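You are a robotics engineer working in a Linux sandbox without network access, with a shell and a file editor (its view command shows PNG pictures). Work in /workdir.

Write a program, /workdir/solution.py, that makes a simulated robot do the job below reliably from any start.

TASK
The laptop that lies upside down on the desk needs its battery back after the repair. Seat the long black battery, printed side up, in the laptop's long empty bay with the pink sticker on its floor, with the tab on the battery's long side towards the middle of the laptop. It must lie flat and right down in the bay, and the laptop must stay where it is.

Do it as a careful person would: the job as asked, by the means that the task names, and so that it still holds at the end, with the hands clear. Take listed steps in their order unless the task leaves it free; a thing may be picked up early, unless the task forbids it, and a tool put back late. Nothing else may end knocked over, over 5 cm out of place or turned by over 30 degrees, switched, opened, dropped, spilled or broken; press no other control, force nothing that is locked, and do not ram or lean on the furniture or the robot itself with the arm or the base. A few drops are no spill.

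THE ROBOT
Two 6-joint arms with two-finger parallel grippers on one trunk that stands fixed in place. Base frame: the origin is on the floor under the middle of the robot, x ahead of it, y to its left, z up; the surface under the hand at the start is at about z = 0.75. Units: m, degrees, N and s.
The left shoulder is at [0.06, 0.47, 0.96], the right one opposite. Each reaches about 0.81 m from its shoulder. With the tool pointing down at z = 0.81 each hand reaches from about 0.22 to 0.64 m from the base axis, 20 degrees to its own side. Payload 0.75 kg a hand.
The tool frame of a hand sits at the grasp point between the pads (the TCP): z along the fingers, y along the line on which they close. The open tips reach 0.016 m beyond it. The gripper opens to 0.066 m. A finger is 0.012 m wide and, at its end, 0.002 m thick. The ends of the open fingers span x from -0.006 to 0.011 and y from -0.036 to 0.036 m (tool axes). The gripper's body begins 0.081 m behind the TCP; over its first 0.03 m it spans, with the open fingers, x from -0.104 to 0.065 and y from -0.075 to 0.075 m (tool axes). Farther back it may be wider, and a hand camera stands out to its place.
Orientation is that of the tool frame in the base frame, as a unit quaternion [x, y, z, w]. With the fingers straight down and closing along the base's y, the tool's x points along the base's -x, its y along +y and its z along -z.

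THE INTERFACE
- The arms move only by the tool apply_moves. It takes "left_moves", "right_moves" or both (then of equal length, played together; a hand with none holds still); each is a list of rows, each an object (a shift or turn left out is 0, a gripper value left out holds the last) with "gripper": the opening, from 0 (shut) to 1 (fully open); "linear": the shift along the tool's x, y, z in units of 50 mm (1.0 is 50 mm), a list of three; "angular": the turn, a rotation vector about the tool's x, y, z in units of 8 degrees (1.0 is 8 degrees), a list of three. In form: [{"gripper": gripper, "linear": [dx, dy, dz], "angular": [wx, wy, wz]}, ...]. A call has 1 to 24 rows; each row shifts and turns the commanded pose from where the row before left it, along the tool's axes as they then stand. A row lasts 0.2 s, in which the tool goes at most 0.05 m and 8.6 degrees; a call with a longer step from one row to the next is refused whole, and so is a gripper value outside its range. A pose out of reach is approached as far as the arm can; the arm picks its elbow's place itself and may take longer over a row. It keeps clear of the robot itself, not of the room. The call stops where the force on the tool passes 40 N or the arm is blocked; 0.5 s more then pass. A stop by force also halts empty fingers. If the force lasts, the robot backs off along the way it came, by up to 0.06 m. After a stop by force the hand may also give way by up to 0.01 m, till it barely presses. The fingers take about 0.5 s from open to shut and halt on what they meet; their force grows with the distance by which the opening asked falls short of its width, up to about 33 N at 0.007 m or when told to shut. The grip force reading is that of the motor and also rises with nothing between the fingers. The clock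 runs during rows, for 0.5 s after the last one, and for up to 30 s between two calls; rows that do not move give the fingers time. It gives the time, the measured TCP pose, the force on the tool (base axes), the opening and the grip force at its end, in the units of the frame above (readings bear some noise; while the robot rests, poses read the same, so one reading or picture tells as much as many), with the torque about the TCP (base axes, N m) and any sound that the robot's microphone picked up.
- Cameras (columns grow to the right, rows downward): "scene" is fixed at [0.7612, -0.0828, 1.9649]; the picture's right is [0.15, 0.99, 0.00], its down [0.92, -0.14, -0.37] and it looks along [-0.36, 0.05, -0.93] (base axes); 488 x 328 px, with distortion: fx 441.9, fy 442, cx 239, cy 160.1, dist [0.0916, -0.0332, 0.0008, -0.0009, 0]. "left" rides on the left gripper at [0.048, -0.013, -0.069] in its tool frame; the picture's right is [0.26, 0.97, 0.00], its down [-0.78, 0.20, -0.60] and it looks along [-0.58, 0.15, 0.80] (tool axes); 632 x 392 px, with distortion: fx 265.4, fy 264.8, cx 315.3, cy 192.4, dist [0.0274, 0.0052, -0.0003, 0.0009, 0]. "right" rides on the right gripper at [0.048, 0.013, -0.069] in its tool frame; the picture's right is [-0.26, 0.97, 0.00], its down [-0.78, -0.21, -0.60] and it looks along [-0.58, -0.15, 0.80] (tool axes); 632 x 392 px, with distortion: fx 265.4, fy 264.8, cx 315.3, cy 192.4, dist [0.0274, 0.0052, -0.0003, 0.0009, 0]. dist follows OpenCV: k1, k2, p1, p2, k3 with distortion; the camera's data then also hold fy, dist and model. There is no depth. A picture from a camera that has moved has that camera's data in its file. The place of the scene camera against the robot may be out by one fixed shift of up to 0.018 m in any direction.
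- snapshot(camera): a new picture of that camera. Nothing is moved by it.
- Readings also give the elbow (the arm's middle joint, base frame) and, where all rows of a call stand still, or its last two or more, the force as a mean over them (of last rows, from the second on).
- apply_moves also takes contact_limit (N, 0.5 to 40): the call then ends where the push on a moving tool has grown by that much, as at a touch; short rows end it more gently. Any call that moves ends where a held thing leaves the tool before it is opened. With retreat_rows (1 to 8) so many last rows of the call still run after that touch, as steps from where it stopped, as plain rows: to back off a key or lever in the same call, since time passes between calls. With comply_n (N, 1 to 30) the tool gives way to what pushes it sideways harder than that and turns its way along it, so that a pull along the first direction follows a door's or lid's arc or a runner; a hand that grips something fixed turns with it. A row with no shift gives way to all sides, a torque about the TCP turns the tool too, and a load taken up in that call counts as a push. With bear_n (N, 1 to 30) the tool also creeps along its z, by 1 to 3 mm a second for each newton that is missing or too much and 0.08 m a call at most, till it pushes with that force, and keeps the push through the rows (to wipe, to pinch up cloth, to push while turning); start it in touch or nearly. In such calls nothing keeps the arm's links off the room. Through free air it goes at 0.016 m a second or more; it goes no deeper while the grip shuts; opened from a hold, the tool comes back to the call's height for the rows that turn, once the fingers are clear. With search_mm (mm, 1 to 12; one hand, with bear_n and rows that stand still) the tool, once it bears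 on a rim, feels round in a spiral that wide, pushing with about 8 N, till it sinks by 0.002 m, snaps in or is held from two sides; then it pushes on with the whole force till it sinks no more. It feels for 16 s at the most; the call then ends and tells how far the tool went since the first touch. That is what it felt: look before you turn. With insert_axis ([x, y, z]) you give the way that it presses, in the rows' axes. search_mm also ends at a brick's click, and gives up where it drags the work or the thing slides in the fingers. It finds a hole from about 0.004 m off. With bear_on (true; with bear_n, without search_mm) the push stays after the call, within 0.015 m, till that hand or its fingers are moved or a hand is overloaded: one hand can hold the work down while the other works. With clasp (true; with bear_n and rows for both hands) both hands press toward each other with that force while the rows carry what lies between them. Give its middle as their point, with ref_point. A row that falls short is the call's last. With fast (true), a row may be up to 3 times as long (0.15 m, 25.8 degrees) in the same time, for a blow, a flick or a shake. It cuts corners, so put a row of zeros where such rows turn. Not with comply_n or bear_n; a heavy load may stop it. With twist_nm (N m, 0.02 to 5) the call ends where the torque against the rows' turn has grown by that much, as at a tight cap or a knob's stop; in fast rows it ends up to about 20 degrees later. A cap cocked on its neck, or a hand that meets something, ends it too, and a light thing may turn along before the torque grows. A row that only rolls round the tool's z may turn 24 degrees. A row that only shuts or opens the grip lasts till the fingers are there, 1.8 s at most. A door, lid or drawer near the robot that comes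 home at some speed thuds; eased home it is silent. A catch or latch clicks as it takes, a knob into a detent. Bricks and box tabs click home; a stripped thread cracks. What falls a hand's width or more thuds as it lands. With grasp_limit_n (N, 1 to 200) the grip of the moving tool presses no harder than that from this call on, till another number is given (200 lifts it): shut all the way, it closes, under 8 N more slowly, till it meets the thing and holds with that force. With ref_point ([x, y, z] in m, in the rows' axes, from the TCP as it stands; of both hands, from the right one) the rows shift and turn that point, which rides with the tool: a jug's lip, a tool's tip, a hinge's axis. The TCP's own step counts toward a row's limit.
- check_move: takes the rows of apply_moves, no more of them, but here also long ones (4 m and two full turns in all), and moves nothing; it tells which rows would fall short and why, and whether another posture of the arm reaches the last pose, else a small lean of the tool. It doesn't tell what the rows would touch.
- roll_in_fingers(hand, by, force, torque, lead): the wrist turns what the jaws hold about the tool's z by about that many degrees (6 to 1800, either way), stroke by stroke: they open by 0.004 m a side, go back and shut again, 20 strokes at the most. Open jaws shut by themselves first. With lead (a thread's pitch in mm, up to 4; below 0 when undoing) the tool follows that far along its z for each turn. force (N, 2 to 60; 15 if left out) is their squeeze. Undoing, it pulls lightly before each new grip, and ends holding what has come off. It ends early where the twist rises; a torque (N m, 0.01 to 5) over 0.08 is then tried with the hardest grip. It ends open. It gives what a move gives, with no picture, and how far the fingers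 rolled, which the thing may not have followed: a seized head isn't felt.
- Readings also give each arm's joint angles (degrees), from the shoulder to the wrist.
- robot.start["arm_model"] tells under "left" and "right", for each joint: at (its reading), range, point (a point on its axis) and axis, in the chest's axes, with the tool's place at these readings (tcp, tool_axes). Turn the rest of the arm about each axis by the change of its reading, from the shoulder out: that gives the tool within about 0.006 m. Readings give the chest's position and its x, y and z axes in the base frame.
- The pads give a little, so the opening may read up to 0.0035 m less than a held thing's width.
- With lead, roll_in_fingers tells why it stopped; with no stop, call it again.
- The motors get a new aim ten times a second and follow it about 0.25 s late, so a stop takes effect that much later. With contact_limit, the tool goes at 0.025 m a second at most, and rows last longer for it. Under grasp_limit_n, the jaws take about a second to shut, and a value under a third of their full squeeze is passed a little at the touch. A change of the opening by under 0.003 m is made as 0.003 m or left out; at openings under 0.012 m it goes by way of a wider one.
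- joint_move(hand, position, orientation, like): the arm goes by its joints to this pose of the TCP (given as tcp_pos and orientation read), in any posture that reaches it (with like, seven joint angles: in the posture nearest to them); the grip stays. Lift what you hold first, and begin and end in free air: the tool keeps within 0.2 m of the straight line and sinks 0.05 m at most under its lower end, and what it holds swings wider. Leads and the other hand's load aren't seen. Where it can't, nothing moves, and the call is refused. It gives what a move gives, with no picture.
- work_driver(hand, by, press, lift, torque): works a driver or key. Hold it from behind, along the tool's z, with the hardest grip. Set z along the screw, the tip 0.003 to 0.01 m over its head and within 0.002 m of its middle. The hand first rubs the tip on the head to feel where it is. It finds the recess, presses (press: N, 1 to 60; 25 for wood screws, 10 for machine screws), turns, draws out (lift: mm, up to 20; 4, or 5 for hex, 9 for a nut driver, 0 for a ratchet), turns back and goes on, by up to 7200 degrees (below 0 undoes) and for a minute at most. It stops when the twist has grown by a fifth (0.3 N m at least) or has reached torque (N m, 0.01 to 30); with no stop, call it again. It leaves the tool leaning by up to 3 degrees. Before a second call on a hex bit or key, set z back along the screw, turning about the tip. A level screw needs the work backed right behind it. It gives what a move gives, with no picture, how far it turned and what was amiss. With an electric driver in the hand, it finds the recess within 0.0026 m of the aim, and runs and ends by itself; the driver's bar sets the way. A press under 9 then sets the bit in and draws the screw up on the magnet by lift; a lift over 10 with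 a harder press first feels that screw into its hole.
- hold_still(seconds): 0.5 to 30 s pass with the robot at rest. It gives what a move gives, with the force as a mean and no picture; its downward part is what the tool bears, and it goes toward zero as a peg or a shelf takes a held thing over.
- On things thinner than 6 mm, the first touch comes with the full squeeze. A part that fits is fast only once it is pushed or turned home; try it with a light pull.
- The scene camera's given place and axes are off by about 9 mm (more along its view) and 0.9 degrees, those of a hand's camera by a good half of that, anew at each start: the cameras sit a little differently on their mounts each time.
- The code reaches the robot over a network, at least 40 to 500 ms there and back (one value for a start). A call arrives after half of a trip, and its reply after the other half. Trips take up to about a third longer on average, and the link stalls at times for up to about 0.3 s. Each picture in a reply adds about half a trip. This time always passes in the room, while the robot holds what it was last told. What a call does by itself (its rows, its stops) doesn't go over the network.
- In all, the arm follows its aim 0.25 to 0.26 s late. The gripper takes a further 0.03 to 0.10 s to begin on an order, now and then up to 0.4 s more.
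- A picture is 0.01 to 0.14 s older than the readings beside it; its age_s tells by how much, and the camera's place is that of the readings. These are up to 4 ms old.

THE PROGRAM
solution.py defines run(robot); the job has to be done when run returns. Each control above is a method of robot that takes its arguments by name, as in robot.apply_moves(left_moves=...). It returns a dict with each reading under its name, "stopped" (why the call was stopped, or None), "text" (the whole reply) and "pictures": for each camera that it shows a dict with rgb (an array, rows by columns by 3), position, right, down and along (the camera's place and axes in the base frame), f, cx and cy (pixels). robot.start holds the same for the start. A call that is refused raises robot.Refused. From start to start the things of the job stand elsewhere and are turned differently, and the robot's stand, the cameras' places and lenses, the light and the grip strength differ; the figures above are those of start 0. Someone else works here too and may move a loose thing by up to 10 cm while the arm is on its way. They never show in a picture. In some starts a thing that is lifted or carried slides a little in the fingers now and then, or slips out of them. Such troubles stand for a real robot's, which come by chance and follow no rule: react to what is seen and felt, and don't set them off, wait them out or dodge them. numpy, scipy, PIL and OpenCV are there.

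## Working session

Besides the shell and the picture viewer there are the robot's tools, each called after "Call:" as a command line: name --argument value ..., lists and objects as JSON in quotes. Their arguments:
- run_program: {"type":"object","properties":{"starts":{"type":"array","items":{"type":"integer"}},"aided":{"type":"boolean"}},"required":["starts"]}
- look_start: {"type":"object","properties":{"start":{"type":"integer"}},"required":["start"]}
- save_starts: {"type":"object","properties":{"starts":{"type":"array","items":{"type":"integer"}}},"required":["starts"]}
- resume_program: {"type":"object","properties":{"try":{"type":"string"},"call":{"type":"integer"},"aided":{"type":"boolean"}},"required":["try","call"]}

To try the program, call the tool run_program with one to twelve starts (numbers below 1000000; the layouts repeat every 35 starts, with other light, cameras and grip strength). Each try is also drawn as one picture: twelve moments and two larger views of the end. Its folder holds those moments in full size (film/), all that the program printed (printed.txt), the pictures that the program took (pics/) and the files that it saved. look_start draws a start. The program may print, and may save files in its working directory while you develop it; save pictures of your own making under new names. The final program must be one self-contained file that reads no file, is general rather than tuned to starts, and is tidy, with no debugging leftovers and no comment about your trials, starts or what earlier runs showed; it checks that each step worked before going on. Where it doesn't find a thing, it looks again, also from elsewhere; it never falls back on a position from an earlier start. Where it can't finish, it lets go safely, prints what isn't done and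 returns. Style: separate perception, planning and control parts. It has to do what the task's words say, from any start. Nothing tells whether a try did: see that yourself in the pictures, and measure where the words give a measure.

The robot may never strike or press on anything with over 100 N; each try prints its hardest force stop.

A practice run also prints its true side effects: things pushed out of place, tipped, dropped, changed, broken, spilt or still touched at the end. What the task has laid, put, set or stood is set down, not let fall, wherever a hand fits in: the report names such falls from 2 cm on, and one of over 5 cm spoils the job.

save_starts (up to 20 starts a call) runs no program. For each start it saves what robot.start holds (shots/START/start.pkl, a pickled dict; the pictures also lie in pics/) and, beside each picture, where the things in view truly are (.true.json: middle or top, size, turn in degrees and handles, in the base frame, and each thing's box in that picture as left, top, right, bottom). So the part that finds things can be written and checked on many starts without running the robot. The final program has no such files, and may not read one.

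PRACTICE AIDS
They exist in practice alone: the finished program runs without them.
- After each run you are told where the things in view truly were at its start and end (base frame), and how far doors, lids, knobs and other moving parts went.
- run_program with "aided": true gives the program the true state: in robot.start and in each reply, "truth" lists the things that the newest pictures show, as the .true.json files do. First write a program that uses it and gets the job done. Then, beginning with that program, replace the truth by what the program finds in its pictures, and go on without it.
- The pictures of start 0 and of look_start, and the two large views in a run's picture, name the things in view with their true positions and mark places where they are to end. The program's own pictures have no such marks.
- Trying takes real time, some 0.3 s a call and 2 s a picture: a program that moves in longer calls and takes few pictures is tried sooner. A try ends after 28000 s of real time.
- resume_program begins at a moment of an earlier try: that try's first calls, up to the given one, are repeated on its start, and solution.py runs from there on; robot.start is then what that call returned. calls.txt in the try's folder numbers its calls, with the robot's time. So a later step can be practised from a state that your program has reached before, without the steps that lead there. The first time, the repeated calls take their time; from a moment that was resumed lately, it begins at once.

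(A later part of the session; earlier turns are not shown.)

```bash
cd /workdir; cat src/30_control.py src/40_planning.py
```

```text
# =============================================================================
# Control
# =============================================================================

class Setback(Exception):
    """A step did not work; the job looks at how things lie and tries again."""


class Kinematics:
    """An arm's six moving joints, from the model that the robot gives."""
    MOVING = [0, 1, 3, 4, 5, 6]
    SHOULDER, ELBOW, ROLL = 1, 2, 5

    def __init__(self, model, chest):
        self.rest = np.radians(model["at"])[self.MOVING]
        self.limits = np.radians(model["range"])[self.MOVING] + np.radians([5, -5])
        self.limits[self.ELBOW, 0] = np.radians(32)             # stay short of full stretch
        self.points = transform(chest, model["point"])[self.MOVING]
        axes = np.array(model["axis"])[self.MOVING] @ chest[:3, :3].T
        self.axes = axes / np.linalg.norm(axes, axis=1, keepdims=True)
        self.rest_tool = chest @ pose(model["tcp"], Rotation.from_matrix(np.transpose(model["tool_axes"])).as_matrix())
        self.shoulder = self.points[self.SHOULDER]

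    def forward(self, joints):
        """The tool's pose and its Jacobian."""
        chain, axes, points = np.eye(4), [], []
        rotations = Rotation.from_rotvec(self.axes * (joints - self.rest)[:, None]).as_matrix()
        for axis, point, rotation in zip(self.axes, self.points, rotations):
            axes.append(chain[:3, :3] @ axis)
            points.append(transform(chain, point))
            chain = chain @ pose(point - rotation @ point, rotation)
        tool = chain @ self.rest_tool
        return tool, np.hstack([np.cross(axes, tool[:3, 3] - points), axes]).T

    def follow(self, target, joints):
        """The joints nearest to `joints` that bring the tool to `target`, and whether they do."""
        joints = joints.copy()
        for _ in range(30):
            tool, jacobian = self.forward(joints)
            error = difference(target, tool)
            if np.abs(error).max() < 1e-6:
                return joints, True
            step = np.linalg.solve(jacobian.T @ jacobian + 1e-5 * np.eye(6), jacobian.T @ error)
            joints += step * min(1.0, 0.4 / np.abs(step).max())
        return joints, False

    def solve(self, target):
        """Joints within the limits for a pose, in the posture that the arm started in; else None."""
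        seed = self.rest.copy()
        headings = [np.arctan2(*(each[:2, 3] - self.shoulder[:2])[::-1]) for each in (target, self.rest_tool)]
        seed[0] += self.axes[0, 2] * (headings[0] - headings[1])
        tool, jacobian = self.forward(seed)
        seed[self.ROLL] += difference(target, tool)[3:] @ jacobian[3:, self.ROLL]
        joints, reached = self.follow(target, seed)
        joints = (joints + np.pi) % (2 * np.pi) - np.pi
        return joints if reached and np.all((joints > self.limits[:, 0]) & (joints < self.limits[:, 1])) else None


class Lag:
    """How far each joint comes to rest from its aim, learned as the arm moves.

    The shoulder has so much friction that it needs one figure for each direction
    (1 lowers the arm).  The figures are bounded, so a blocked hand never pushes hard.
    """
    STILL = np.radians(0.04)
    BOUND = np.radians(1.5)
    SHOULDER_BOUNDS = {1: np.radians((-1.2, 0.6)), -1: np.radians((0.6, 3.2))}
    LOAD_SAG = np.radians(0.5)

    def __init__(self):
        self.joints = np.zeros(6)
        self.shoulder = {1: np.radians(-0.6), -1: np.radians(1.8)}
        self.loaded = False

    def direction(self, change):
        shoulder = change[Kinematics.SHOULDER]
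        return int(np.sign(shoulder)) if abs(shoulder) > self.STILL else 0

    def expected(self, direction):
        lag = self.joints.copy()
        lag[Kinematics.SHOULDER] = self.shoulder.get(direction, np.mean(list(self.shoulder.values())))
        lag[Kinematics.SHOULDER] += self.LOAD_SAG * self.loaded
        return lag

    def learn(self, observed, direction):
        surprise = np.clip(0.6 * (observed - self.expected(direction)), -0.015, 0.015)
        self.joints = np.clip(self.joints + surprise, -self.BOUND, self.BOUND)
        if direction:
            self.shoulder[direction] = np.clip(self.shoulder[direction] + surprise[Kinematics.SHOULDER],
                                               *self.SHOULDER_BOUNDS[direction])


class Hand:
    """One arm with its gripper and camera.

    The motors misread the tool's tilt and height.  Poses that this class takes
    and gives are corrected for that, by what level() last learned from a picture.
    """
    OPEN_WIDTH = 0.066
    MAX_ROWS, ROW_SHIFT, ROW_TURN = 24, 0.05, np.radians(8)

    def __init__(self, robot, side):
        self.robot, self.side, self.reading = robot, side, robot.start
        chest = pose(robot.start["chest position"], np.transpose(robot.start["chest axes"]))
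        self.arm = Kinematics(robot.start["arm_model"][side], chest)
        self.lag = Lag()
        self.misreading = np.zeros(6)
        self.held = None            # the battery's pose in the tool, while it is held
        self.heard = ""             # the sounds during its moves, since this was last cleared
        self._take(robot.start)
        self.aim, self.goal_joints = self.read, self._joints()
        self.first_view = View(robot.start["pictures"][side])
        self.nominal_mount = inverse(self.first_view.pose) @ self.read
        self.finger_views = []
        self._prepare(self.first_view, calibrate=True)

    # ----- State

    def _take(self, reading):
        self.reading = reading
        self.heard += str(reading.get("heard") or "")
        self.read = pose(reading[f"{self.side}_tcp_pos"],
                         Rotation.from_quat(reading[f"{self.side}_orientation"]).as_matrix())

    @property
    def tool(self):
        return displaced(self.read, self.misreading)

    @property
    def opening(self):
        return self.reading[f"{self.side}_grip_width"]

    @property
    def is_open(self):
        return self.opening > self.OPEN_WIDTH - 2 * MM

    @property
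    def stopped(self):
        """Whether the last move was cut short."""
        return bool(self.reading.get("stopped")) or "commanded pose is now the measured" in self.reading.get("text", "")

    @property
    def force(self):
        return np.linalg.norm(self.reading[f"{self.side}_ft_force"])

    def _joints(self):
        return self.arm.follow(self.read, np.radians(self.reading[f"{self.side}_joint angles"])[self.arm.MOVING])[0]

    def joints_for(self, target):
        return self.arm.solve(displaced(target, -self.misreading))

    def reaches(self, *targets):
        return all(self.joints_for(target) is not None for target in targets)

    # ----- Camera

    def look(self, calibrate=False):
        """A new picture; with `calibrate`, the open fingers in it also refine the camera's mount."""
        view = View(self.robot.snapshot(camera=self.side)["pictures"][self.side])
        self.read = view.pose @ self.nominal_mount
        return self._prepare(view, calibrate)

    def _prepare(self, view, calibrate):
        if calibrate and self.is_open or not self.finger_views:
            self.finger_views = self.finger_views[-3:] + [view]
            self.mount = locate_fingers(self.finger_views, self.nominal_mount, self.opening)
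        view.pose = self.tool @ inverse(self.mount)
        hide_fingers(view, self.mount, self.opening, 5)
        return view

    def level(self, view, in_camera, model):
        """Learn the misreading from a thing that lies flat on the desk."""
        up = (view.pose @ in_camera)[:3, 2]
        righting = twist_pose(np.r_[0, 0, 0, np.cross(up, (0, 0, 1))])
        self.misreading[3:] = rotation_vector(righting @ twist_pose(self.misreading))
        self.misreading[2] += model.height - (self.tool @ inverse(self.mount) @ in_camera)[2, 3]
        view.pose = self.tool @ inverse(self.mount)

    # ----- Motion

    def move(self, target, pace=20 * MM, touching=False):
        """Go straight to a pose, by at most `pace` a row.

        The arm is soft, so a `touching` move to a pose inside a thing pushes on it, by about 1 N a mm.
        """
        for slowing in (1, 2, 4):       # at full stretch, the joints' friction alone can stop a move
            aimed, direction = self._go(self._joints(), displaced(target, -self.misreading), pace / slowing)
            if touching:
                return
            if not self.stopped:
                return self.lag.learn(self._joints() - aimed, direction)
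        raise Setback(f"the {self.side} arm is blocked")

    def push_on(self, shift, pace=2 * MM):
        """Shift the goal of a touching move, without letting up on the push."""
        self._go(self.goal_joints, pose(shift) @ self.arm.forward(self.goal_joints)[0], pace)

    def _go(self, start_joints, goal, pace):
        """Follow a straight line, aiming off by the lag; returns the joints' last aim and the shoulder's direction."""
        goal_joints = self.arm.solve(goal)
        if goal_joints is None:
            raise Setback(f"the {self.side} arm can't reach the next pose")
        start = self.arm.forward(start_joints)[0][:3, 3]
        shift, swing = goal[:3, 3] - start, goal_joints - start_joints
        count = int(max(np.linalg.norm(shift) / pace, np.abs(swing).max() / np.radians(pace / MM / 4.5))) + 1
        aims, joints, direction = [], start_joints, 0
        self.goal_joints, self.lag.loaded = goal_joints, self.held is not None
        for share in np.arange(1, count + 1) / count:
            blend = start_joints + share * swing
            waypoint = pose(start + share * shift, self.arm.forward(blend)[0][:3, :3])
            previous, joints = joints, self.arm.follow(waypoint, blend)[0]
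            direction = self.lag.direction((joints - previous) * count)
            aims.append(joints - self.lag.expected(direction))
        self._run(self._rows([self.arm.forward(aim)[0] for aim in aims]))
        return aims[-1], direction

    def settle(self, target, tolerance, pace=20 * MM):
        """Go to a pose and correct until the readings agree with it."""
        for _ in range(3):
            self.move(target, pace)
            if is_near(self.tool, target, tolerance):
                break

    def set_grip(self, width):
        self.held = None
        self._run([{"gripper": width / self.OPEN_WIDTH}] * 2)

    def open(self):
        for _ in range(2):
            if not self.is_open:
                self.set_grip(self.OPEN_WIDTH)

    def _rows(self, aims):
        rows, start = [], self.aim
        for aim in aims:
            change = difference(aim, start)
            parts = int(max(np.linalg.norm(change.reshape(2, 3), axis=1) / (self.ROW_SHIFT, self.ROW_TURN))) + 1
            for _ in range(parts):
                linear, angular = change.reshape(2, 3) @ start[:3, :3] / parts
                rows.append({"linear": (linear / self.ROW_SHIFT).tolist(),
                             "angular": (angular / self.ROW_TURN).tolist()})
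                start = displaced(start, change / parts)
        return rows

    def _run(self, rows):
        for first in range(0, len(rows), self.MAX_ROWS):
            batch = rows[first:first + self.MAX_ROWS]
            try:
                self._take(self.robot.apply_moves(**{f"{self.side}_moves": batch}))
            except self.robot.Refused as refusal:
                raise Setback(f"a move was refused: {refusal}") from refusal
            for row in batch:
                self.aim = self.aim @ twist_pose(np.r_[np.multiply(row.get("linear", (0, 0, 0)), self.ROW_SHIFT),
                                                       np.multiply(row.get("angular", (0, 0, 0)), self.ROW_TURN)])
            if self.stopped:
                self.aim, self.lag = self.read, Lag()
            if self.held is not None and self.opening < np.ptp(BODY_X) - 5 * MM:
                self.held = None
                raise Setback("the battery slipped out of the fingers")
            if self.stopped:
                return


# =============================================================================
# Planning
# =============================================================================

TOOL_DOWN = pose(rotation=np.diag([-1.0, 1.0, -1.0]))
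WORK_CENTRE, WORK_RADIUS = np.array([0.45, 0.0]), 0.38          # the part of the desk that the arms reach
CARRY_HEIGHT = LAPTOP.height + BATTERY_THICKNESS + 14 * MM      # of the battery's printed face
TRAVEL_HEIGHT = DESK_HEIGHT + 0.11                              # of an empty hand
LOOK_HEIGHT, CLOSE_HEIGHT = 0.11, 0.075                         # of a hand that looks, above its grip

# Depths of the fingertips below the printed face.  Only a shallow grip leaves them clear of the bay's rim.
RELAY_DEPTH, SEATING_DEPTH, LEAST_DEPTH = 14 * MM, 11.5 * MM, 7 * MM


# ----- Grips and viewpoints --------------------------------------------------

def fingertips_at(x, y, z, end=1, lean=0):
    """The tool pointing down and closing along x, with its fingertips about this point.

    The camera is towards the +y or -y `end`; `lean` tips the tool in that plane.
    """
    return pose((x, y, z)) @ turn("z", -90 * end) @ TOOL_DOWN @ turn("y", lean) @ pose(-FINGERTIPS)


def grip_pose(depth, end=1, lean=0):
    """The tool in the battery's frame, closing across tab and back edge at the centre of mass."""
    return fingertips_at(np.mean(BATTERY_X), -0.7 * MM, -depth, end, lean)


SEATING_GRIP = grip_pose(SEATING_DEPTH)     # its camera sees the lettering and the laptop's landmarks at once


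def grip_depth(grip):
    return -transform(grip, FINGERTIPS)[2]


def over_laptop(points, bay, margin=0):
    x, y, _ = transform(inverse(bay), points).T
    return ((x > LAPTOP_X[0] - margin) & (x < LAPTOP_X[1] + margin)
            & (y > LAPTOP_Y[0] - margin) & (y < LAPTOP_Y[1] + margin))


def overlaps_laptop(battery, bay, margin=0):
    outline = box_corners(BODY_X, np.linspace(*BATTERY_Y, 15), [0])
    return over_laptop(transform(battery, outline), bay, margin).any()


def clear_grip(grip, battery, bay):
    """The grip, made shallower until the open fingers clear laptop and desk."""
    shares = np.linspace(0, 1, 8)
    outside = np.vstack([FINGERTIPS + box_corners((-half, half), (-out, out), [-up])
                         for half, out, up in np.outer(shares, (10, 13, 36)) * MM + (5 * MM, 36 * MM, 0)])
    points = transform(battery @ grip, outside)
    ground = np.where(over_laptop(points, bay), LAPTOP.height, DESK_HEIGHT)
    return raised(grip, max(0, (ground + 0.5 * MM - points[:, 2]).max()))


def can_handle(hand, battery, grip):
    """Whether the hand reaches the battery where it lies and at carrying height, with room to correct."""
    return hand.reaches(*(each @ turn("z", yaw) @ grip for yaw in (-6, 6)
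                          for each in (battery, at_height(battery, CARRY_HEIGHT))))


def can_take(hand, battery, grip, bay):
    return grip_depth(clear_grip(grip, battery, bay)) > LEAST_DEPTH + 2.5 * MM and can_handle(hand, battery, grip)


def leanings(hand, pivot):
    """Motions that lean a tool about `pivot` ever further towards the hand's shoulder."""
    axis = np.cross((0, 0, 1), hand.arm.shoulder - pivot)
    return (turned_about(pivot, lean * axis / np.linalg.norm(axis)) for lean in np.radians(np.arange(0, 55, 6)))


def within_reach(hand, tool, pivot):
    """The pose, leaned about `pivot` as far as it takes for the hand to reach it; else None."""
    return next((each @ tool for each in leanings(hand, pivot) if hand.reaches(each @ tool)), None)


def viewpoint(hand, thing, grip=None, height=LOOK_HEIGHT, back=0):
    """A pose from which the hand's camera looks along a thing, if possible from above this grip; else None.

    The camera looks in under the hand, so it takes in more of the thing when it is drawn `back`.
    """
    for each in [grip] * (grip is not None) + [SEATING_GRIP, grip_pose(SEATING_DEPTH, end=-1)]:
        above = raised(at_height(thing, thing[2, 3]) @ each, height)
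        tool = within_reach(hand, above @ pose((back, 0, 0)), thing[:3, 3])
        if tool is not None:
            return tool
    return None


def nearest_hand(hands, thing):
    return min(hands, key=lambda hand: np.linalg.norm(hand.arm.shoulder[:2] - thing[:2, 3]))


def parking_pose(hand):
    x, y = hand.arm.shoulder[:2]
    return pose((x + 0.27, 0.92 * y, DESK_HEIGHT + 0.24)) @ TOOL_DOWN


# ----- Getting the battery to the seating hand -------------------------------

def relay_spots(bay, giver, taker):
    """Places beside the laptop where one hand can lay the battery for the other, best first."""
    def cost(spot, gap):
        stretch = max(np.linalg.norm(hand.arm.shoulder[:2] - spot[:2, 3]) for hand in (giver, taker))
        return stretch + 2 * abs(gap - 0.07)

    spots = [(at_height(bay @ pose((LAPTOP_X[0] - gap - np.mean(BATTERY_X), along, 0)), BATTERY.height), gap)
             for gap, along in product((0.07, 0.055), np.arange(-0.26, 0.3, 0.02))]
    spots.sort(key=lambda each: cost(*each))
    return [spot for spot, _ in spots[:12] if can_handle(taker, spot, SEATING_GRIP)]


def plan_relay(giver, taker, battery, spot, bay):
    """The giver's grip and the battery's pose on the spot; None if the giver can't do it."""
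    for lean, half_turn, end in product((0, 8, 15, -8, 22, -15), (0, 180), (1, -1)):
        grip, goal = grip_pose(RELAY_DEPTH, end, lean), spot @ turn("z", half_turn)
        if (can_take(giver, battery, grip, bay) and can_handle(giver, goal, grip)
                and can_handle(taker, goal, SEATING_GRIP)):
            return grip, goal
    return None


def route(start, goal, bay):
    """The battery's poses on its way at carrying height.

    It crosses the laptop's edge end first: should it slip there, it lands aslant but can't roll over.
    """
    start, goal = (at_height(each, CARRY_HEIGHT) for each in (start, goal))
    inside = [over_laptop(each[:3, 3], bay, -0.015) for each in (start, goal)]
    dx, dy, _ = (goal - start)[:3, 3] @ bay[:3, :3]
    if inside[0] == inside[1] or np.hypot(dx, dy) < 0.04:
        return [goal]
    yaw = yaw_of(bay) - np.clip(np.degrees(np.arctan2(dx * np.sign(dy), abs(dy))), -38, 38)
    return [flat_pose(*each[:3, 3], yaw) for each in (start, goal)] + [goal]


def plan_pull(giver, taker, battery, spot, bay):
    """For a battery that can't be gripped where it lies: a short shift that helps, and the tool
    with its shut fingertips on the battery's middle; None if there is no such pull."""
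    middle = battery[:3, 3]
    inward = np.arctan2(*(giver.arm.shoulder - middle)[1::-1])
    for length, swerve in product((0.05, 0.08, 0.12), np.radians((0, -30, 30, -60, 60, -100, 100))):
        shift = length * np.array([np.cos(inward + swerve), np.sin(inward + swerve), 0])
        ends = [at_height(pose(share * shift) @ battery, BATTERY.height) for share in (0.7, 1)]
        if ends[1][0, 3] < spot[0, 3] - 0.02 or any(overlaps_laptop(each, bay) for each in ends):
            continue
        if all(plan_relay(giver, taker, each, spot, bay) for each in ends):
            upright = flat_pose(*middle, np.degrees(inward)) @ fingertips_at(0, 0, 0)
            for leaning in leanings(giver, middle):
                tool = leaning @ upright
                if giver.reaches(raised(tool, 0.05), tool, pose(shift) @ tool):
                    return shift, tool
    return None


# ----- Into the bay (poses in the bay's frame) -------------------------------

ENTRY_TILT = 10                                 # degrees, tab side down
ENTRY_X = BAY_X[1] - 6 * MM                     # of the leading edge; the front fingertip then fits the tab's notch
ENTRY_Z = -6 * MM                               # where the leading edge is steered to
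RELEASE_Z = -3 * MM                             # below this, it is guided by the bay and can be let go
APPROACH_X = -7 * MM                            # the battery arrives here; should it slip, it lands tab side down
PUSH_HEIGHT = 6 * MM                            # of fingertips that push the battery about on the rim
FINGER_REACH = 9 * MM                           # from their middle to the fingers' narrow side
PRISING_WIDTH = 57 * MM                         # the opening that lets the battery's back edge swing up freely
PRISING_STEP = np.array([1.2, 0, -2.5]) * MM
LEADING_EDGE = box_corners(BODY_X[1:], BATTERY_Y, [-BATTERY_THICKNESS])
UNDERSIDE = box_corners(BODY_X, BATTERY_Y, [-BATTERY_THICKNESS])


def entry_pose(height):
    """The tipped battery, with its leading edge at this height over the rim."""
    return pose((ENTRY_X, 0, height)) @ turn("y", ENTRY_TILT) @ pose(-LEADING_EDGE.mean(0))


def entry_error(in_bay):
    """How far the leading edge is off its way, across and along the bay, and its ends' heights, lower first."""
    error = transform(in_bay, LEADING_EDGE) - transform(entry_pose(0), LEADING_EDGE)
    return *np.abs(error[:, :2]).max(0), *np.sort(error[:, 2])


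def next_entry_height(in_bay):
    """Where the leading edge goes next: down by stages, into the bay only when lined up, out if it is caught."""
    across, along, low, high = entry_error(in_bay)
    if high < -1.5 * MM or across < 1.8 * MM and along < 1.1 * MM and low < 5 * MM:
        return ENTRY_Z
    return 2.5 * MM if -MM < low < 10 * MM else 6 * MM


def roll_of(in_bay):
    """In degrees; positive with the tab side down."""
    return -np.degrees(np.arcsin(in_bay[2, 0]))


def dips_in(in_bay):
    """Whether the battery lies along the bay, the right way round, with a corner down in it."""
    x, y, z = transform(in_bay, UNDERSIDE).T
    inside = (np.abs(x) < BAY_X[1] + 4 * MM) & (np.abs(y) < BATTERY_Y[1] + 5 * MM) & (z < -4 * MM)
    return abs(yaw_of(in_bay)) < 10 and inside.any()


def is_wedged(in_bay):
    """Whether it has gone in back edge first; it can't go on down from there."""
    return roll_of(in_bay) < -14


def end_on_rim(in_bay):
    """1 or -1 if that end of the battery hasn't gone into the bay, else 0."""
    end = int(np.sign(in_bay[2, 1]))
    return end if transform(in_bay, UNDERSIDE[UNDERSIDE[:, 1] * end >= 0])[:, 2].min() > -4 * MM else 0


def back_on_rim(in_bay):
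    return roll_of(in_bay) > 3 and transform(in_bay, UNDERSIDE)[:, 2].max() > 5.5 * MM - BAY_DEPTH


def is_seated(in_bay):
    return dips_in(in_bay) and transform(in_bay, UNDERSIDE)[:, 2].max() < 2.5 * MM - BAY_DEPTH


def nudge_path(in_bay, overrun):
    """The open hand astride the bay, its back finger pushing the battery forward: start, end and retreat."""
    start, end = (transform(each, (BATTERY_X[0], 0, TAB_Z[0]))[0] + Hand.OPEN_WIDTH / 2 for each in (in_bay, SEATED))
    return [fingertips_at(x, 0, PUSH_HEIGHT) for x in (start - 5 * MM, end + overrun, end - 5 * MM)]


def shove_path(in_bay, end, overrun):
    """The shut fingers pushing on one end of the battery, along the bay: start, end and retreat."""
    x, start, _ = transform(in_bay, (0, end * (BATTERY_Y[1] + FINGER_REACH), -BATTERY_THICKNESS / 2))
    stop = end * (BATTERY_Y[1] + FINGER_REACH)
    return [fingertips_at(x, y, PUSH_HEIGHT) for y in (start + end * 6 * MM, stop - end * overrun, stop + end * 5 * MM)]


def prising_pose(in_bay):
    """The hand astride a wedged battery, with its front fingertip on the tab and the other one a little lower."""
    tab = transform(in_bay, (np.mean((BODY_X[1], BATTERY_X[1])), 0, TAB_Z[1]))
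    return flat_pose(*tab, yaw_of(in_bay)) @ turn("y", -5) @ fingertips_at(-PRISING_WIDTH / 2, 0, 0)


def press_point(in_bay):
    """A place on the printed face, towards the end that stands higher."""
    return transform(in_bay, (0, np.clip(4 * in_bay[2, 1], -0.06, 0.06), 0))


# ----- The lock (poses in the bay's frame) -----------------------------------

LOCK_VIEWPOINT = fingertips_at(0.035, 0.09, 0.035)
STROKE_WIDTHS = (16 * MM, 30 * MM, 45 * MM)     # the fingers' opening, as one of them slides the knob


def knob_pose(slid, way, height):
    """The hand tipped so that only the fingertip on the +x or -x side (`way`) comes down on the knob.

    Opening the fingers then slides the knob that way, while the arm keeps still and keeps its push.
    """
    tip = pose((np.mean(KNOB_X) + slid - 1.5 * MM, np.mean(KNOB_Y), height)) @ turn("y", 6 * way)
    return tip @ fingertips_at(-way * (STROKE_WIDTHS[0] / 2 + MM), 0, 0)
```

```bash
cd /workdir; cat src/50_job.py
```

```text
# =============================================================================
# The job
# =============================================================================

class Job:
    FIRM_PUSH = 33.0                # N as read, safely under the force that stops a move

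    def __init__(self, robot):
        self.robot = robot
        self.hands = [Hand(robot, "left"), Hand(robot, "right")]
        self.first_views = [View(robot.start["pictures"]["scene"])] + [hand.first_view for hand in self.hands]
        self.bay = None             # pose of the bay
        self.seater = None          # the hand that reaches the bay
        self.battery = None         # pose of the battery, where it was last seen
        self.taken_from = {}        # for each hand, a place from which it has picked the battery up
        self.spot = None            # where one hand lays it for the other

    def run(self):
        """Do the steps in turn; returns what is left undone."""
        undone = (self.persist(self.find_laptop, 2)
                  or self.persist(lambda: self.slide_lock(LOCK_OPEN), 3)
                  or self.persist(self.seat_battery, 20))
        problems = [f"the battery isn't seated ({undone})"] if undone else []
        if self.bay is not None:
            undone = self.persist(lambda: self.slide_lock(LOCK_SHUT), 3)
            problems += [f"the battery lock isn't seen to be shut ({undone})"] if undone else []
        for hand in self.hands:
            with suppress(Setback):
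                self.park(hand)
        return problems

    def persist(self, step, attempts):
        """Try a step until it works; returns None then, else the last trouble."""
        for _ in range(attempts):
            try:
                step()
                return None
            except Setback as setback:
                trouble = str(setback)
                print(f"Setback: {trouble}.")
                self.recover()
        return trouble

    def seat_battery(self):
        """Look at how the battery lies and go on from there, until it is seen to be seated."""
        for _ in range(4):
            hand = self.find_battery()
            if can_take(self.seater, self.battery, SEATING_GRIP, self.bay):
                self.pick_up(self.seater, SEATING_GRIP)
                self.hook_in()
            elif not dips_in(self.in_bay()):
                self.relay(hand)
                continue
            return self.push_home()
        raise Setback("the battery doesn't come within reach of the seating hand")

    def recover(self):
        """Put a held battery back, open the fingers and get clear."""
        for hand in self.hands:
            if hand.held is not None:
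                with suppress(Setback):
                    self.lift(hand)
                    self.lay_down(hand, self.taken_from.get(hand.side, self.spot))
            with suppress(Setback):
                hand.open()
                self.clear_off(hand)

    def in_bay(self):
        return inverse(self.bay) @ self.battery

    # ----- Getting about

    def clear_off(self, hand):
        tool = hand.tool
        if tool[2, 3] < TRAVEL_HEIGHT - 0.02:
            target = within_reach(hand, raised(tool, TRAVEL_HEIGHT - tool[2, 3]), tool[:3, 3])
            hand.move(raised(tool, 0.03) if target is None else target, pace=15 * MM)

    def park(self, hand):
        if np.linalg.norm(hand.tool[:3, 3] - parking_pose(hand)[:3, 3]) > 0.04:
            self.clear_off(hand)
            hand.move(parking_pose(hand), pace=35 * MM)

    def travel(self, hand, target):
        """Take an empty hand to a pose well above the desk, with the other hand out of its way."""
        for other in self.hands:
            if other is not hand:
                self.park(other)
        self.clear_off(hand)
        hand.move(target, pace=35 * MM)

    def look_at(self, hand, thing, grip=None, height=LOOK_HEIGHT, back=0):
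        """Bring a hand's camera over a place; returns the view, or None if the place is out of reach."""
        target = viewpoint(hand, thing, grip, height, back)
        if target is None:
            return None
        self.travel(hand, target)
        return hand.look(calibrate=True)

    # ----- Finding things

    def overviews(self):
        """Wide views, ever more thorough: those at hand, the scene with the arms aside, then sweeps."""
        if self.first_views:
            yield self.first_views
        self.first_views = None
        for hand in self.hands:
            self.park(hand)
        yield [View(self.robot.snapshot(camera="scene")["pictures"]["scene"])]
        for (x, heading), hand in product(((0.3, 90), (0.45, 90), (0.42, 20), (0.42, 160)), self.hands):
            view = self.look_at(hand, flat_pose(x, 0.35 * hand.arm.shoulder[1], DESK_HEIGHT, heading), height=0.22)
            if view:
                yield [view]

    def candidates(self, model, pitch):
        for views in self.overviews():
            found = [each for view in views for each in search_plane(view, model, WORK_CENTRE, WORK_RADIUS, pitch, 2)]
            tried = []
            for guess in best_first(found, 0.62):
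                if all(np.linalg.norm(guess[:2, 3] - each) > 0.06 for each in tried):
                    tried.append(guess[:2, 3])
                    yield guess

    def find_laptop(self):
        for guess in self.candidates(LAPTOP, 4 * MM):
            hand = nearest_hand(self.hands, guess)
            view = self.look_at(hand, guess @ pose((0.025, 0.03, 0)))
            fit = view and find_bay(view, guess)
            if fit is not None:
                hand.level(view, fit, LAPTOP)
                self.seater, self.bay = hand, view.pose @ fit
                return
        raise Setback("the laptop wasn't found")

    def battery_guesses(self):
        if self.battery is not None:
            yield self.battery
        yield from self.candidates(BATTERY, 2 * MM)

    def find_battery(self):
        """Get a close look at the battery with the hand that is likely to take it; returns that hand."""
        for guess in self.battery_guesses():
            direct = can_handle(self.seater, guess, SEATING_GRIP)
            hand = self.seater if direct else nearest_hand(self.hands, guess)
            for height, back in ((LOOK_HEIGHT, 0.045), (0.19, 0.08)):
                view = self.look_at(hand, guess, height=height, back=back)
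                if view and self.sight_battery(hand, view, guess, find_loose):
                    self.first_views = None
                    self.look_closely(hand)
                    return hand
        self.battery = None
        raise Setback("the battery wasn't found")

    def look_closely(self, hand, grip=None):
        view = self.look_at(hand, self.battery, grip, height=CLOSE_HEIGHT, back=0.015)
        if not (view and self.sight_battery(hand, view, self.battery)):
            raise Setback("the battery went out of sight")

    def sight_battery(self, hand, view, guess, finder=track_loose):
        """Locate a battery that isn't held, together with the laptop if it lies on or against that."""
        fit = finder(view, guess)
        if fit is None:
            return False
        seen = view.pose @ fit
        if overlaps_laptop(seen, self.bay, margin=0.025):
            hide_battery(view, fit)
            self.sight_bay(hand, view)
        elif tilt_of(seen) < 9 and abs(seen[2, 3] - BATTERY.height) < 0.02:
            hand.level(view, fit, BATTERY)
        self.battery = view.pose @ fit
        return True

    def sight_bay(self, hand, view):
        fit = find_bay(view, self.bay)
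        if fit is not None:
            hand.level(view, fit, LAPTOP)
            self.bay = view.pose @ fit
        return fit is not None

    # ----- Handling the battery

    def pick_up(self, hand, wanted):
        """Home in on the battery by sight, grip it and lift it to carrying height."""
        def grip():
            found = clear_grip(wanted, self.battery, self.bay)
            if grip_depth(found) < LEAST_DEPTH + MM:
                raise Setback("there is no room for the fingers beside the battery")
            return found

        if not is_near(hand.tool, raised(self.battery @ wanted, CLOSE_HEIGHT), 0.03):
            self.look_closely(hand, wanted)
        for height, tolerance in ((45 * MM, 8 * MM), (20 * MM, 3 * MM), (0, 2 * MM)):
            for _ in range(4):
                before = self.battery
                hand.settle(self.battery @ raised(grip(), height), tolerance)
                if not self.sight_battery(hand, hand.look(calibrate=height > 30 * MM), self.battery):
                    raise Setback("the battery went out of sight")
                if not is_near(self.battery, before, 12 * MM):
                    raise Setback("the battery has been moved")
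                if is_near(hand.tool, self.battery @ raised(grip(), height), tolerance):
                    break
        self.close_on_battery(hand)
        self.lift(hand)
        self.check_grip(hand)

    def close_on_battery(self, hand):
        grip = inverse(self.battery) @ hand.tool
        across, along, _ = transform(grip, FINGERTIPS)
        if abs(across - np.mean(BATTERY_X)) > 5 * MM or abs(along) > 10 * MM or grip_depth(grip) < LEAST_DEPTH:
            raise Setback("the fingers didn't get down beside the battery")
        hand.set_grip(0)
        if abs(hand.opening - np.ptp(BATTERY_X)) > 4.5 * MM:
            raise Setback("the fingers didn't close on the battery's tab")
        hand.held = inverse(grip)
        if hand.side not in self.taken_from or not overlaps_laptop(self.battery, self.bay, margin=0.03):
            self.taken_from[hand.side] = self.battery

    def carry(self, hand, battery, pace=15 * MM, touching=False):
        held = hand.held
        try:
            hand.move(battery @ inverse(held), pace, touching)
        finally:
            self.battery = hand.tool @ held

    def lift(self, hand):
        target = at_height(hand.tool @ hand.held, CARRY_HEIGHT)
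        for _ in range(3):
            self.carry(hand, target, pace=10 * MM)
            if self.battery[2, 3] > CARRY_HEIGHT - 5 * MM:
                return
        raise Setback("the battery didn't come up")

    def check_grip(self, hand):
        """See how the battery sits in the fingers; returns the view."""
        view = hand.look()
        fit = find_held(view, hand.mount @ hand.held)
        if fit is None:
            raise Setback("the battery isn't seen in the fingers")
        hand.held = inverse(hand.mount) @ fit
        self.battery = hand.tool @ hand.held
        hide_battery(view, fit)
        return view

    def ferry(self, hand, goal):
        """Carry the battery to above `goal`."""
        *by_way_of, last = route(self.battery, goal, self.bay)
        for waypoint in by_way_of:
            if hand.reaches(waypoint @ inverse(hand.held)):
                self.carry(hand, waypoint, pace=20 * MM)
        self.carry(hand, last, pace=20 * MM)

    def lay_down(self, hand, place):
        self.ferry(hand, place)
        with suppress(Setback):
            self.check_grip(hand)
        self.carry(hand, raised(place, 8 * MM), pace=10 * MM)
        self.carry(hand, raised(place, -3 * MM), pace=4 * MM, touching=True)
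        hand.open()
        self.battery = place
        self.clear_off(hand)

    def choose_spot(self, hand):
        other = next(each for each in self.hands if each is not self.seater)
        for spot in relay_spots(self.bay, other, self.seater):
            view = self.look_at(hand, spot)
            if view:
                hide_battery(view, inverse(view.pose) @ self.battery, margin=20)
                if is_bare(view, spot):
                    return spot
        raise Setback("there is no free place that both hands reach")

    def relay(self, finder):
        """Lay the battery where the seating hand can take it, or at least pull it to where it can be gripped."""
        if self.spot is None:
            self.spot = self.choose_spot(finder)
        givers = sorted(self.hands, key=lambda hand: hand is not finder)
        for giver in givers:
            plan = plan_relay(giver, self.seater, self.battery, self.spot, self.bay)
            if plan:
                grip, place = plan
                self.pick_up(giver, grip)
                return self.lay_down(giver, place)
        for giver in givers:
            plan = plan_pull(giver, self.seater, self.battery, self.spot, self.bay)
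            if plan:
                return self.pull(giver, *plan)
        raise Setback("the battery lies where it can't be gripped")

    def pull(self, hand, shift, tool):
        """Drag the battery over the desk under the shut fingertips."""
        self.travel(hand, raised(tool, 0.05))
        hand.set_grip(0)
        hand.settle(raised(tool, 10 * MM), 3 * MM, pace=10 * MM)
        hand.move(raised(tool, -10 * MM), pace=3 * MM, touching=True)
        hand.push_on(shift, pace=5 * MM)
        self.clear_off(hand)
        hand.open()
        self.battery = pose(shift) @ self.battery

    # ----- Seating it

    def hook_in(self):
        """Steer the tipped battery's leading edge into the bay by sight, and let go."""
        hand = self.seater
        self.ferry(hand, self.bay @ pose((APPROACH_X, 0, 0)))
        for _ in range(30):
            if not self.sight_bay(hand, self.check_grip(hand)):
                raise Setback("the laptop went out of sight")
            self.battery = hand.tool @ hand.held
            if entry_error(self.in_bay())[3] < RELEASE_Z:
                hand.open()
                return
            height = next_entry_height(self.in_bay())
            self.carry(hand, self.bay @ entry_pose(height), pace=3 * MM, touching=height < 0)
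        raise Setback("the battery didn't go into the bay")

    def push_home(self):
        """Ease the battery off the rim, press it until it snaps, and see that it is seated."""
        presses = 0
        for attempt in range(12):
            in_bay, overrun = self.inspect(), min(4 + 3 * attempt, 10) * MM
            if not dips_in(in_bay):
                raise Setback("the battery's edge isn't down in the bay")
            if is_seated(in_bay) and (presses > 2 or "snap" in self.seater.heard):
                return
            if is_wedged(in_bay):
                self.prise_up()
                self.hook_in()
            elif end_on_rim(in_bay) and attempt % 3 != 2:
                self.seater.set_grip(0)
                self.push_along(*shove_path(in_bay, end_on_rim(in_bay), overrun))
            elif back_on_rim(in_bay) and attempt % 4 != 3:
                self.push_along(*nudge_path(in_bay, overrun))
            else:
                self.press()
                presses += 1
        raise Setback("the battery doesn't go right down")

    def withdraw(self):
        """Lift the fingertips straight off the laptop, then open them."""
        hand = self.seater
        height = transform(inverse(self.bay) @ hand.tool, FINGERTIPS)[2]
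        if height < 18 * MM:
            hand.move(raised(hand.tool, 24 * MM - height), pace=6 * MM)
        hand.open()

    def inspect(self):
        """See from just above, with open fingers, how the battery lies in the bay."""
        hand = self.seater
        self.withdraw()
        hand.move(self.bay @ fingertips_at(0, 0, 28 * MM), pace=10 * MM)
        if not self.sight_battery(hand, hand.look(), self.battery):
            raise Setback("the battery isn't seen in the bay")
        return self.in_bay()

    def push_along(self, start, end, retreat):
        """Push the battery sideways with a fingertip.  Where it stops short of `end`, the arm gives."""
        hand = self.seater
        hand.settle(raised(self.bay @ start, 24 * MM), 3 * MM, pace=10 * MM)
        hand.settle(self.bay @ start, 2 * MM, pace=4 * MM)
        hand.move(self.bay @ end, pace=2 * MM, touching=True)
        hand.move(raised(self.bay @ retreat, 2 * MM), pace=4 * MM, touching=True)

    def prise_up(self):
        """Press on the tab of a wedged battery until its back edge has swung up between the fingers; grip it."""
        hand, tool = self.seater, self.bay @ prising_pose(self.in_bay())
        step = self.bay[:3, :3] @ PRISING_STEP
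        hand.set_grip(PRISING_WIDTH)
        hand.settle(raised(tool, 7 * MM), 1.5 * MM, pace=5 * MM)
        hand.move(pose(step) @ tool, pace=2.5 * MM, touching=True)
        for _ in range(8):
            hand.push_on(step)
            if self.sight_battery(hand, hand.look(), self.battery) and roll_of(self.in_bay()) > -4:
                break
        else:
            raise Setback("the wedged battery doesn't come up")
        hand.set_grip(0)
        if abs(hand.opening - np.ptp(BODY_X)) > 4 * MM:
            raise Setback("the fingers didn't close on the battery")
        hand.held = inverse(hand.tool) @ self.battery
        self.lift(hand)
        self.check_grip(hand)

    def press(self):
        """Press on the printed face with shut fingertips, ever harder until it snaps or the push is firm."""
        hand = self.seater
        tool = self.bay @ fingertips_at(*press_point(self.in_bay()))
        hand.set_grip(0)
        hand.settle(raised(tool, 7 * MM), 2.5 * MM, pace=5 * MM)
        hand.heard = ""
        hand.move(raised(tool, -6 * MM), pace=2.5 * MM, touching=True)
        for _ in range(10):
            if "snap" in hand.heard or hand.force > self.FIRM_PUSH or hand.stopped:
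                break
            hand.push_on((0, 0, -2.5 * MM))

    # ----- The lock

    def slide_lock(self, goal):
        """Slide the lock's knob until it is seen to stand at `goal`."""
        hand = self.seater
        for depth in (4 * MM, 6 * MM, 9 * MM, None):
            slid = self.sight_knob()
            if abs(slid - goal) < 0.9 * MM:
                return
            if depth is None:
                raise Setback("the lock's knob doesn't slide")
            way = np.sign(goal - slid)
            hand.set_grip(STROKE_WIDTHS[0])
            hand.settle(self.bay @ knob_pose(slid, way, 7 * MM), 2 * MM, pace=5 * MM)
            hand.move(self.bay @ knob_pose(slid, way, -depth), pace=2.5 * MM, touching=True)
            for width in STROKE_WIDTHS[1:]:
                hand.set_grip(width)
            self.withdraw()

    def sight_knob(self):
        hand = self.seater
        if np.linalg.norm(transform(inverse(self.bay) @ hand.tool, FINGERTIPS)) > 0.16:
            self.travel(hand, raised(self.bay @ LOCK_VIEWPOINT, 0.05))
        for offset in ((0, 0, 0), (0, -0.02, 0.01), (0.015, -0.035, 0.03)):
            hand.move(self.bay @ pose(offset) @ LOCK_VIEWPOINT)
            view = hand.look()
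            if self.battery is not None:
                hide_battery(view, inverse(view.pose) @ self.battery)
            slid = find_knob(view, self.bay) if self.sight_bay(hand, view) else None
            if slid is not None:
                return slid
        raise Setback("the lock's knob isn't seen")


def run(robot):
    problems = Job(robot).run()
    print(f"Not done: {'; '.join(problems)}." if problems else "The battery is seated and its lock is shut again.")
```

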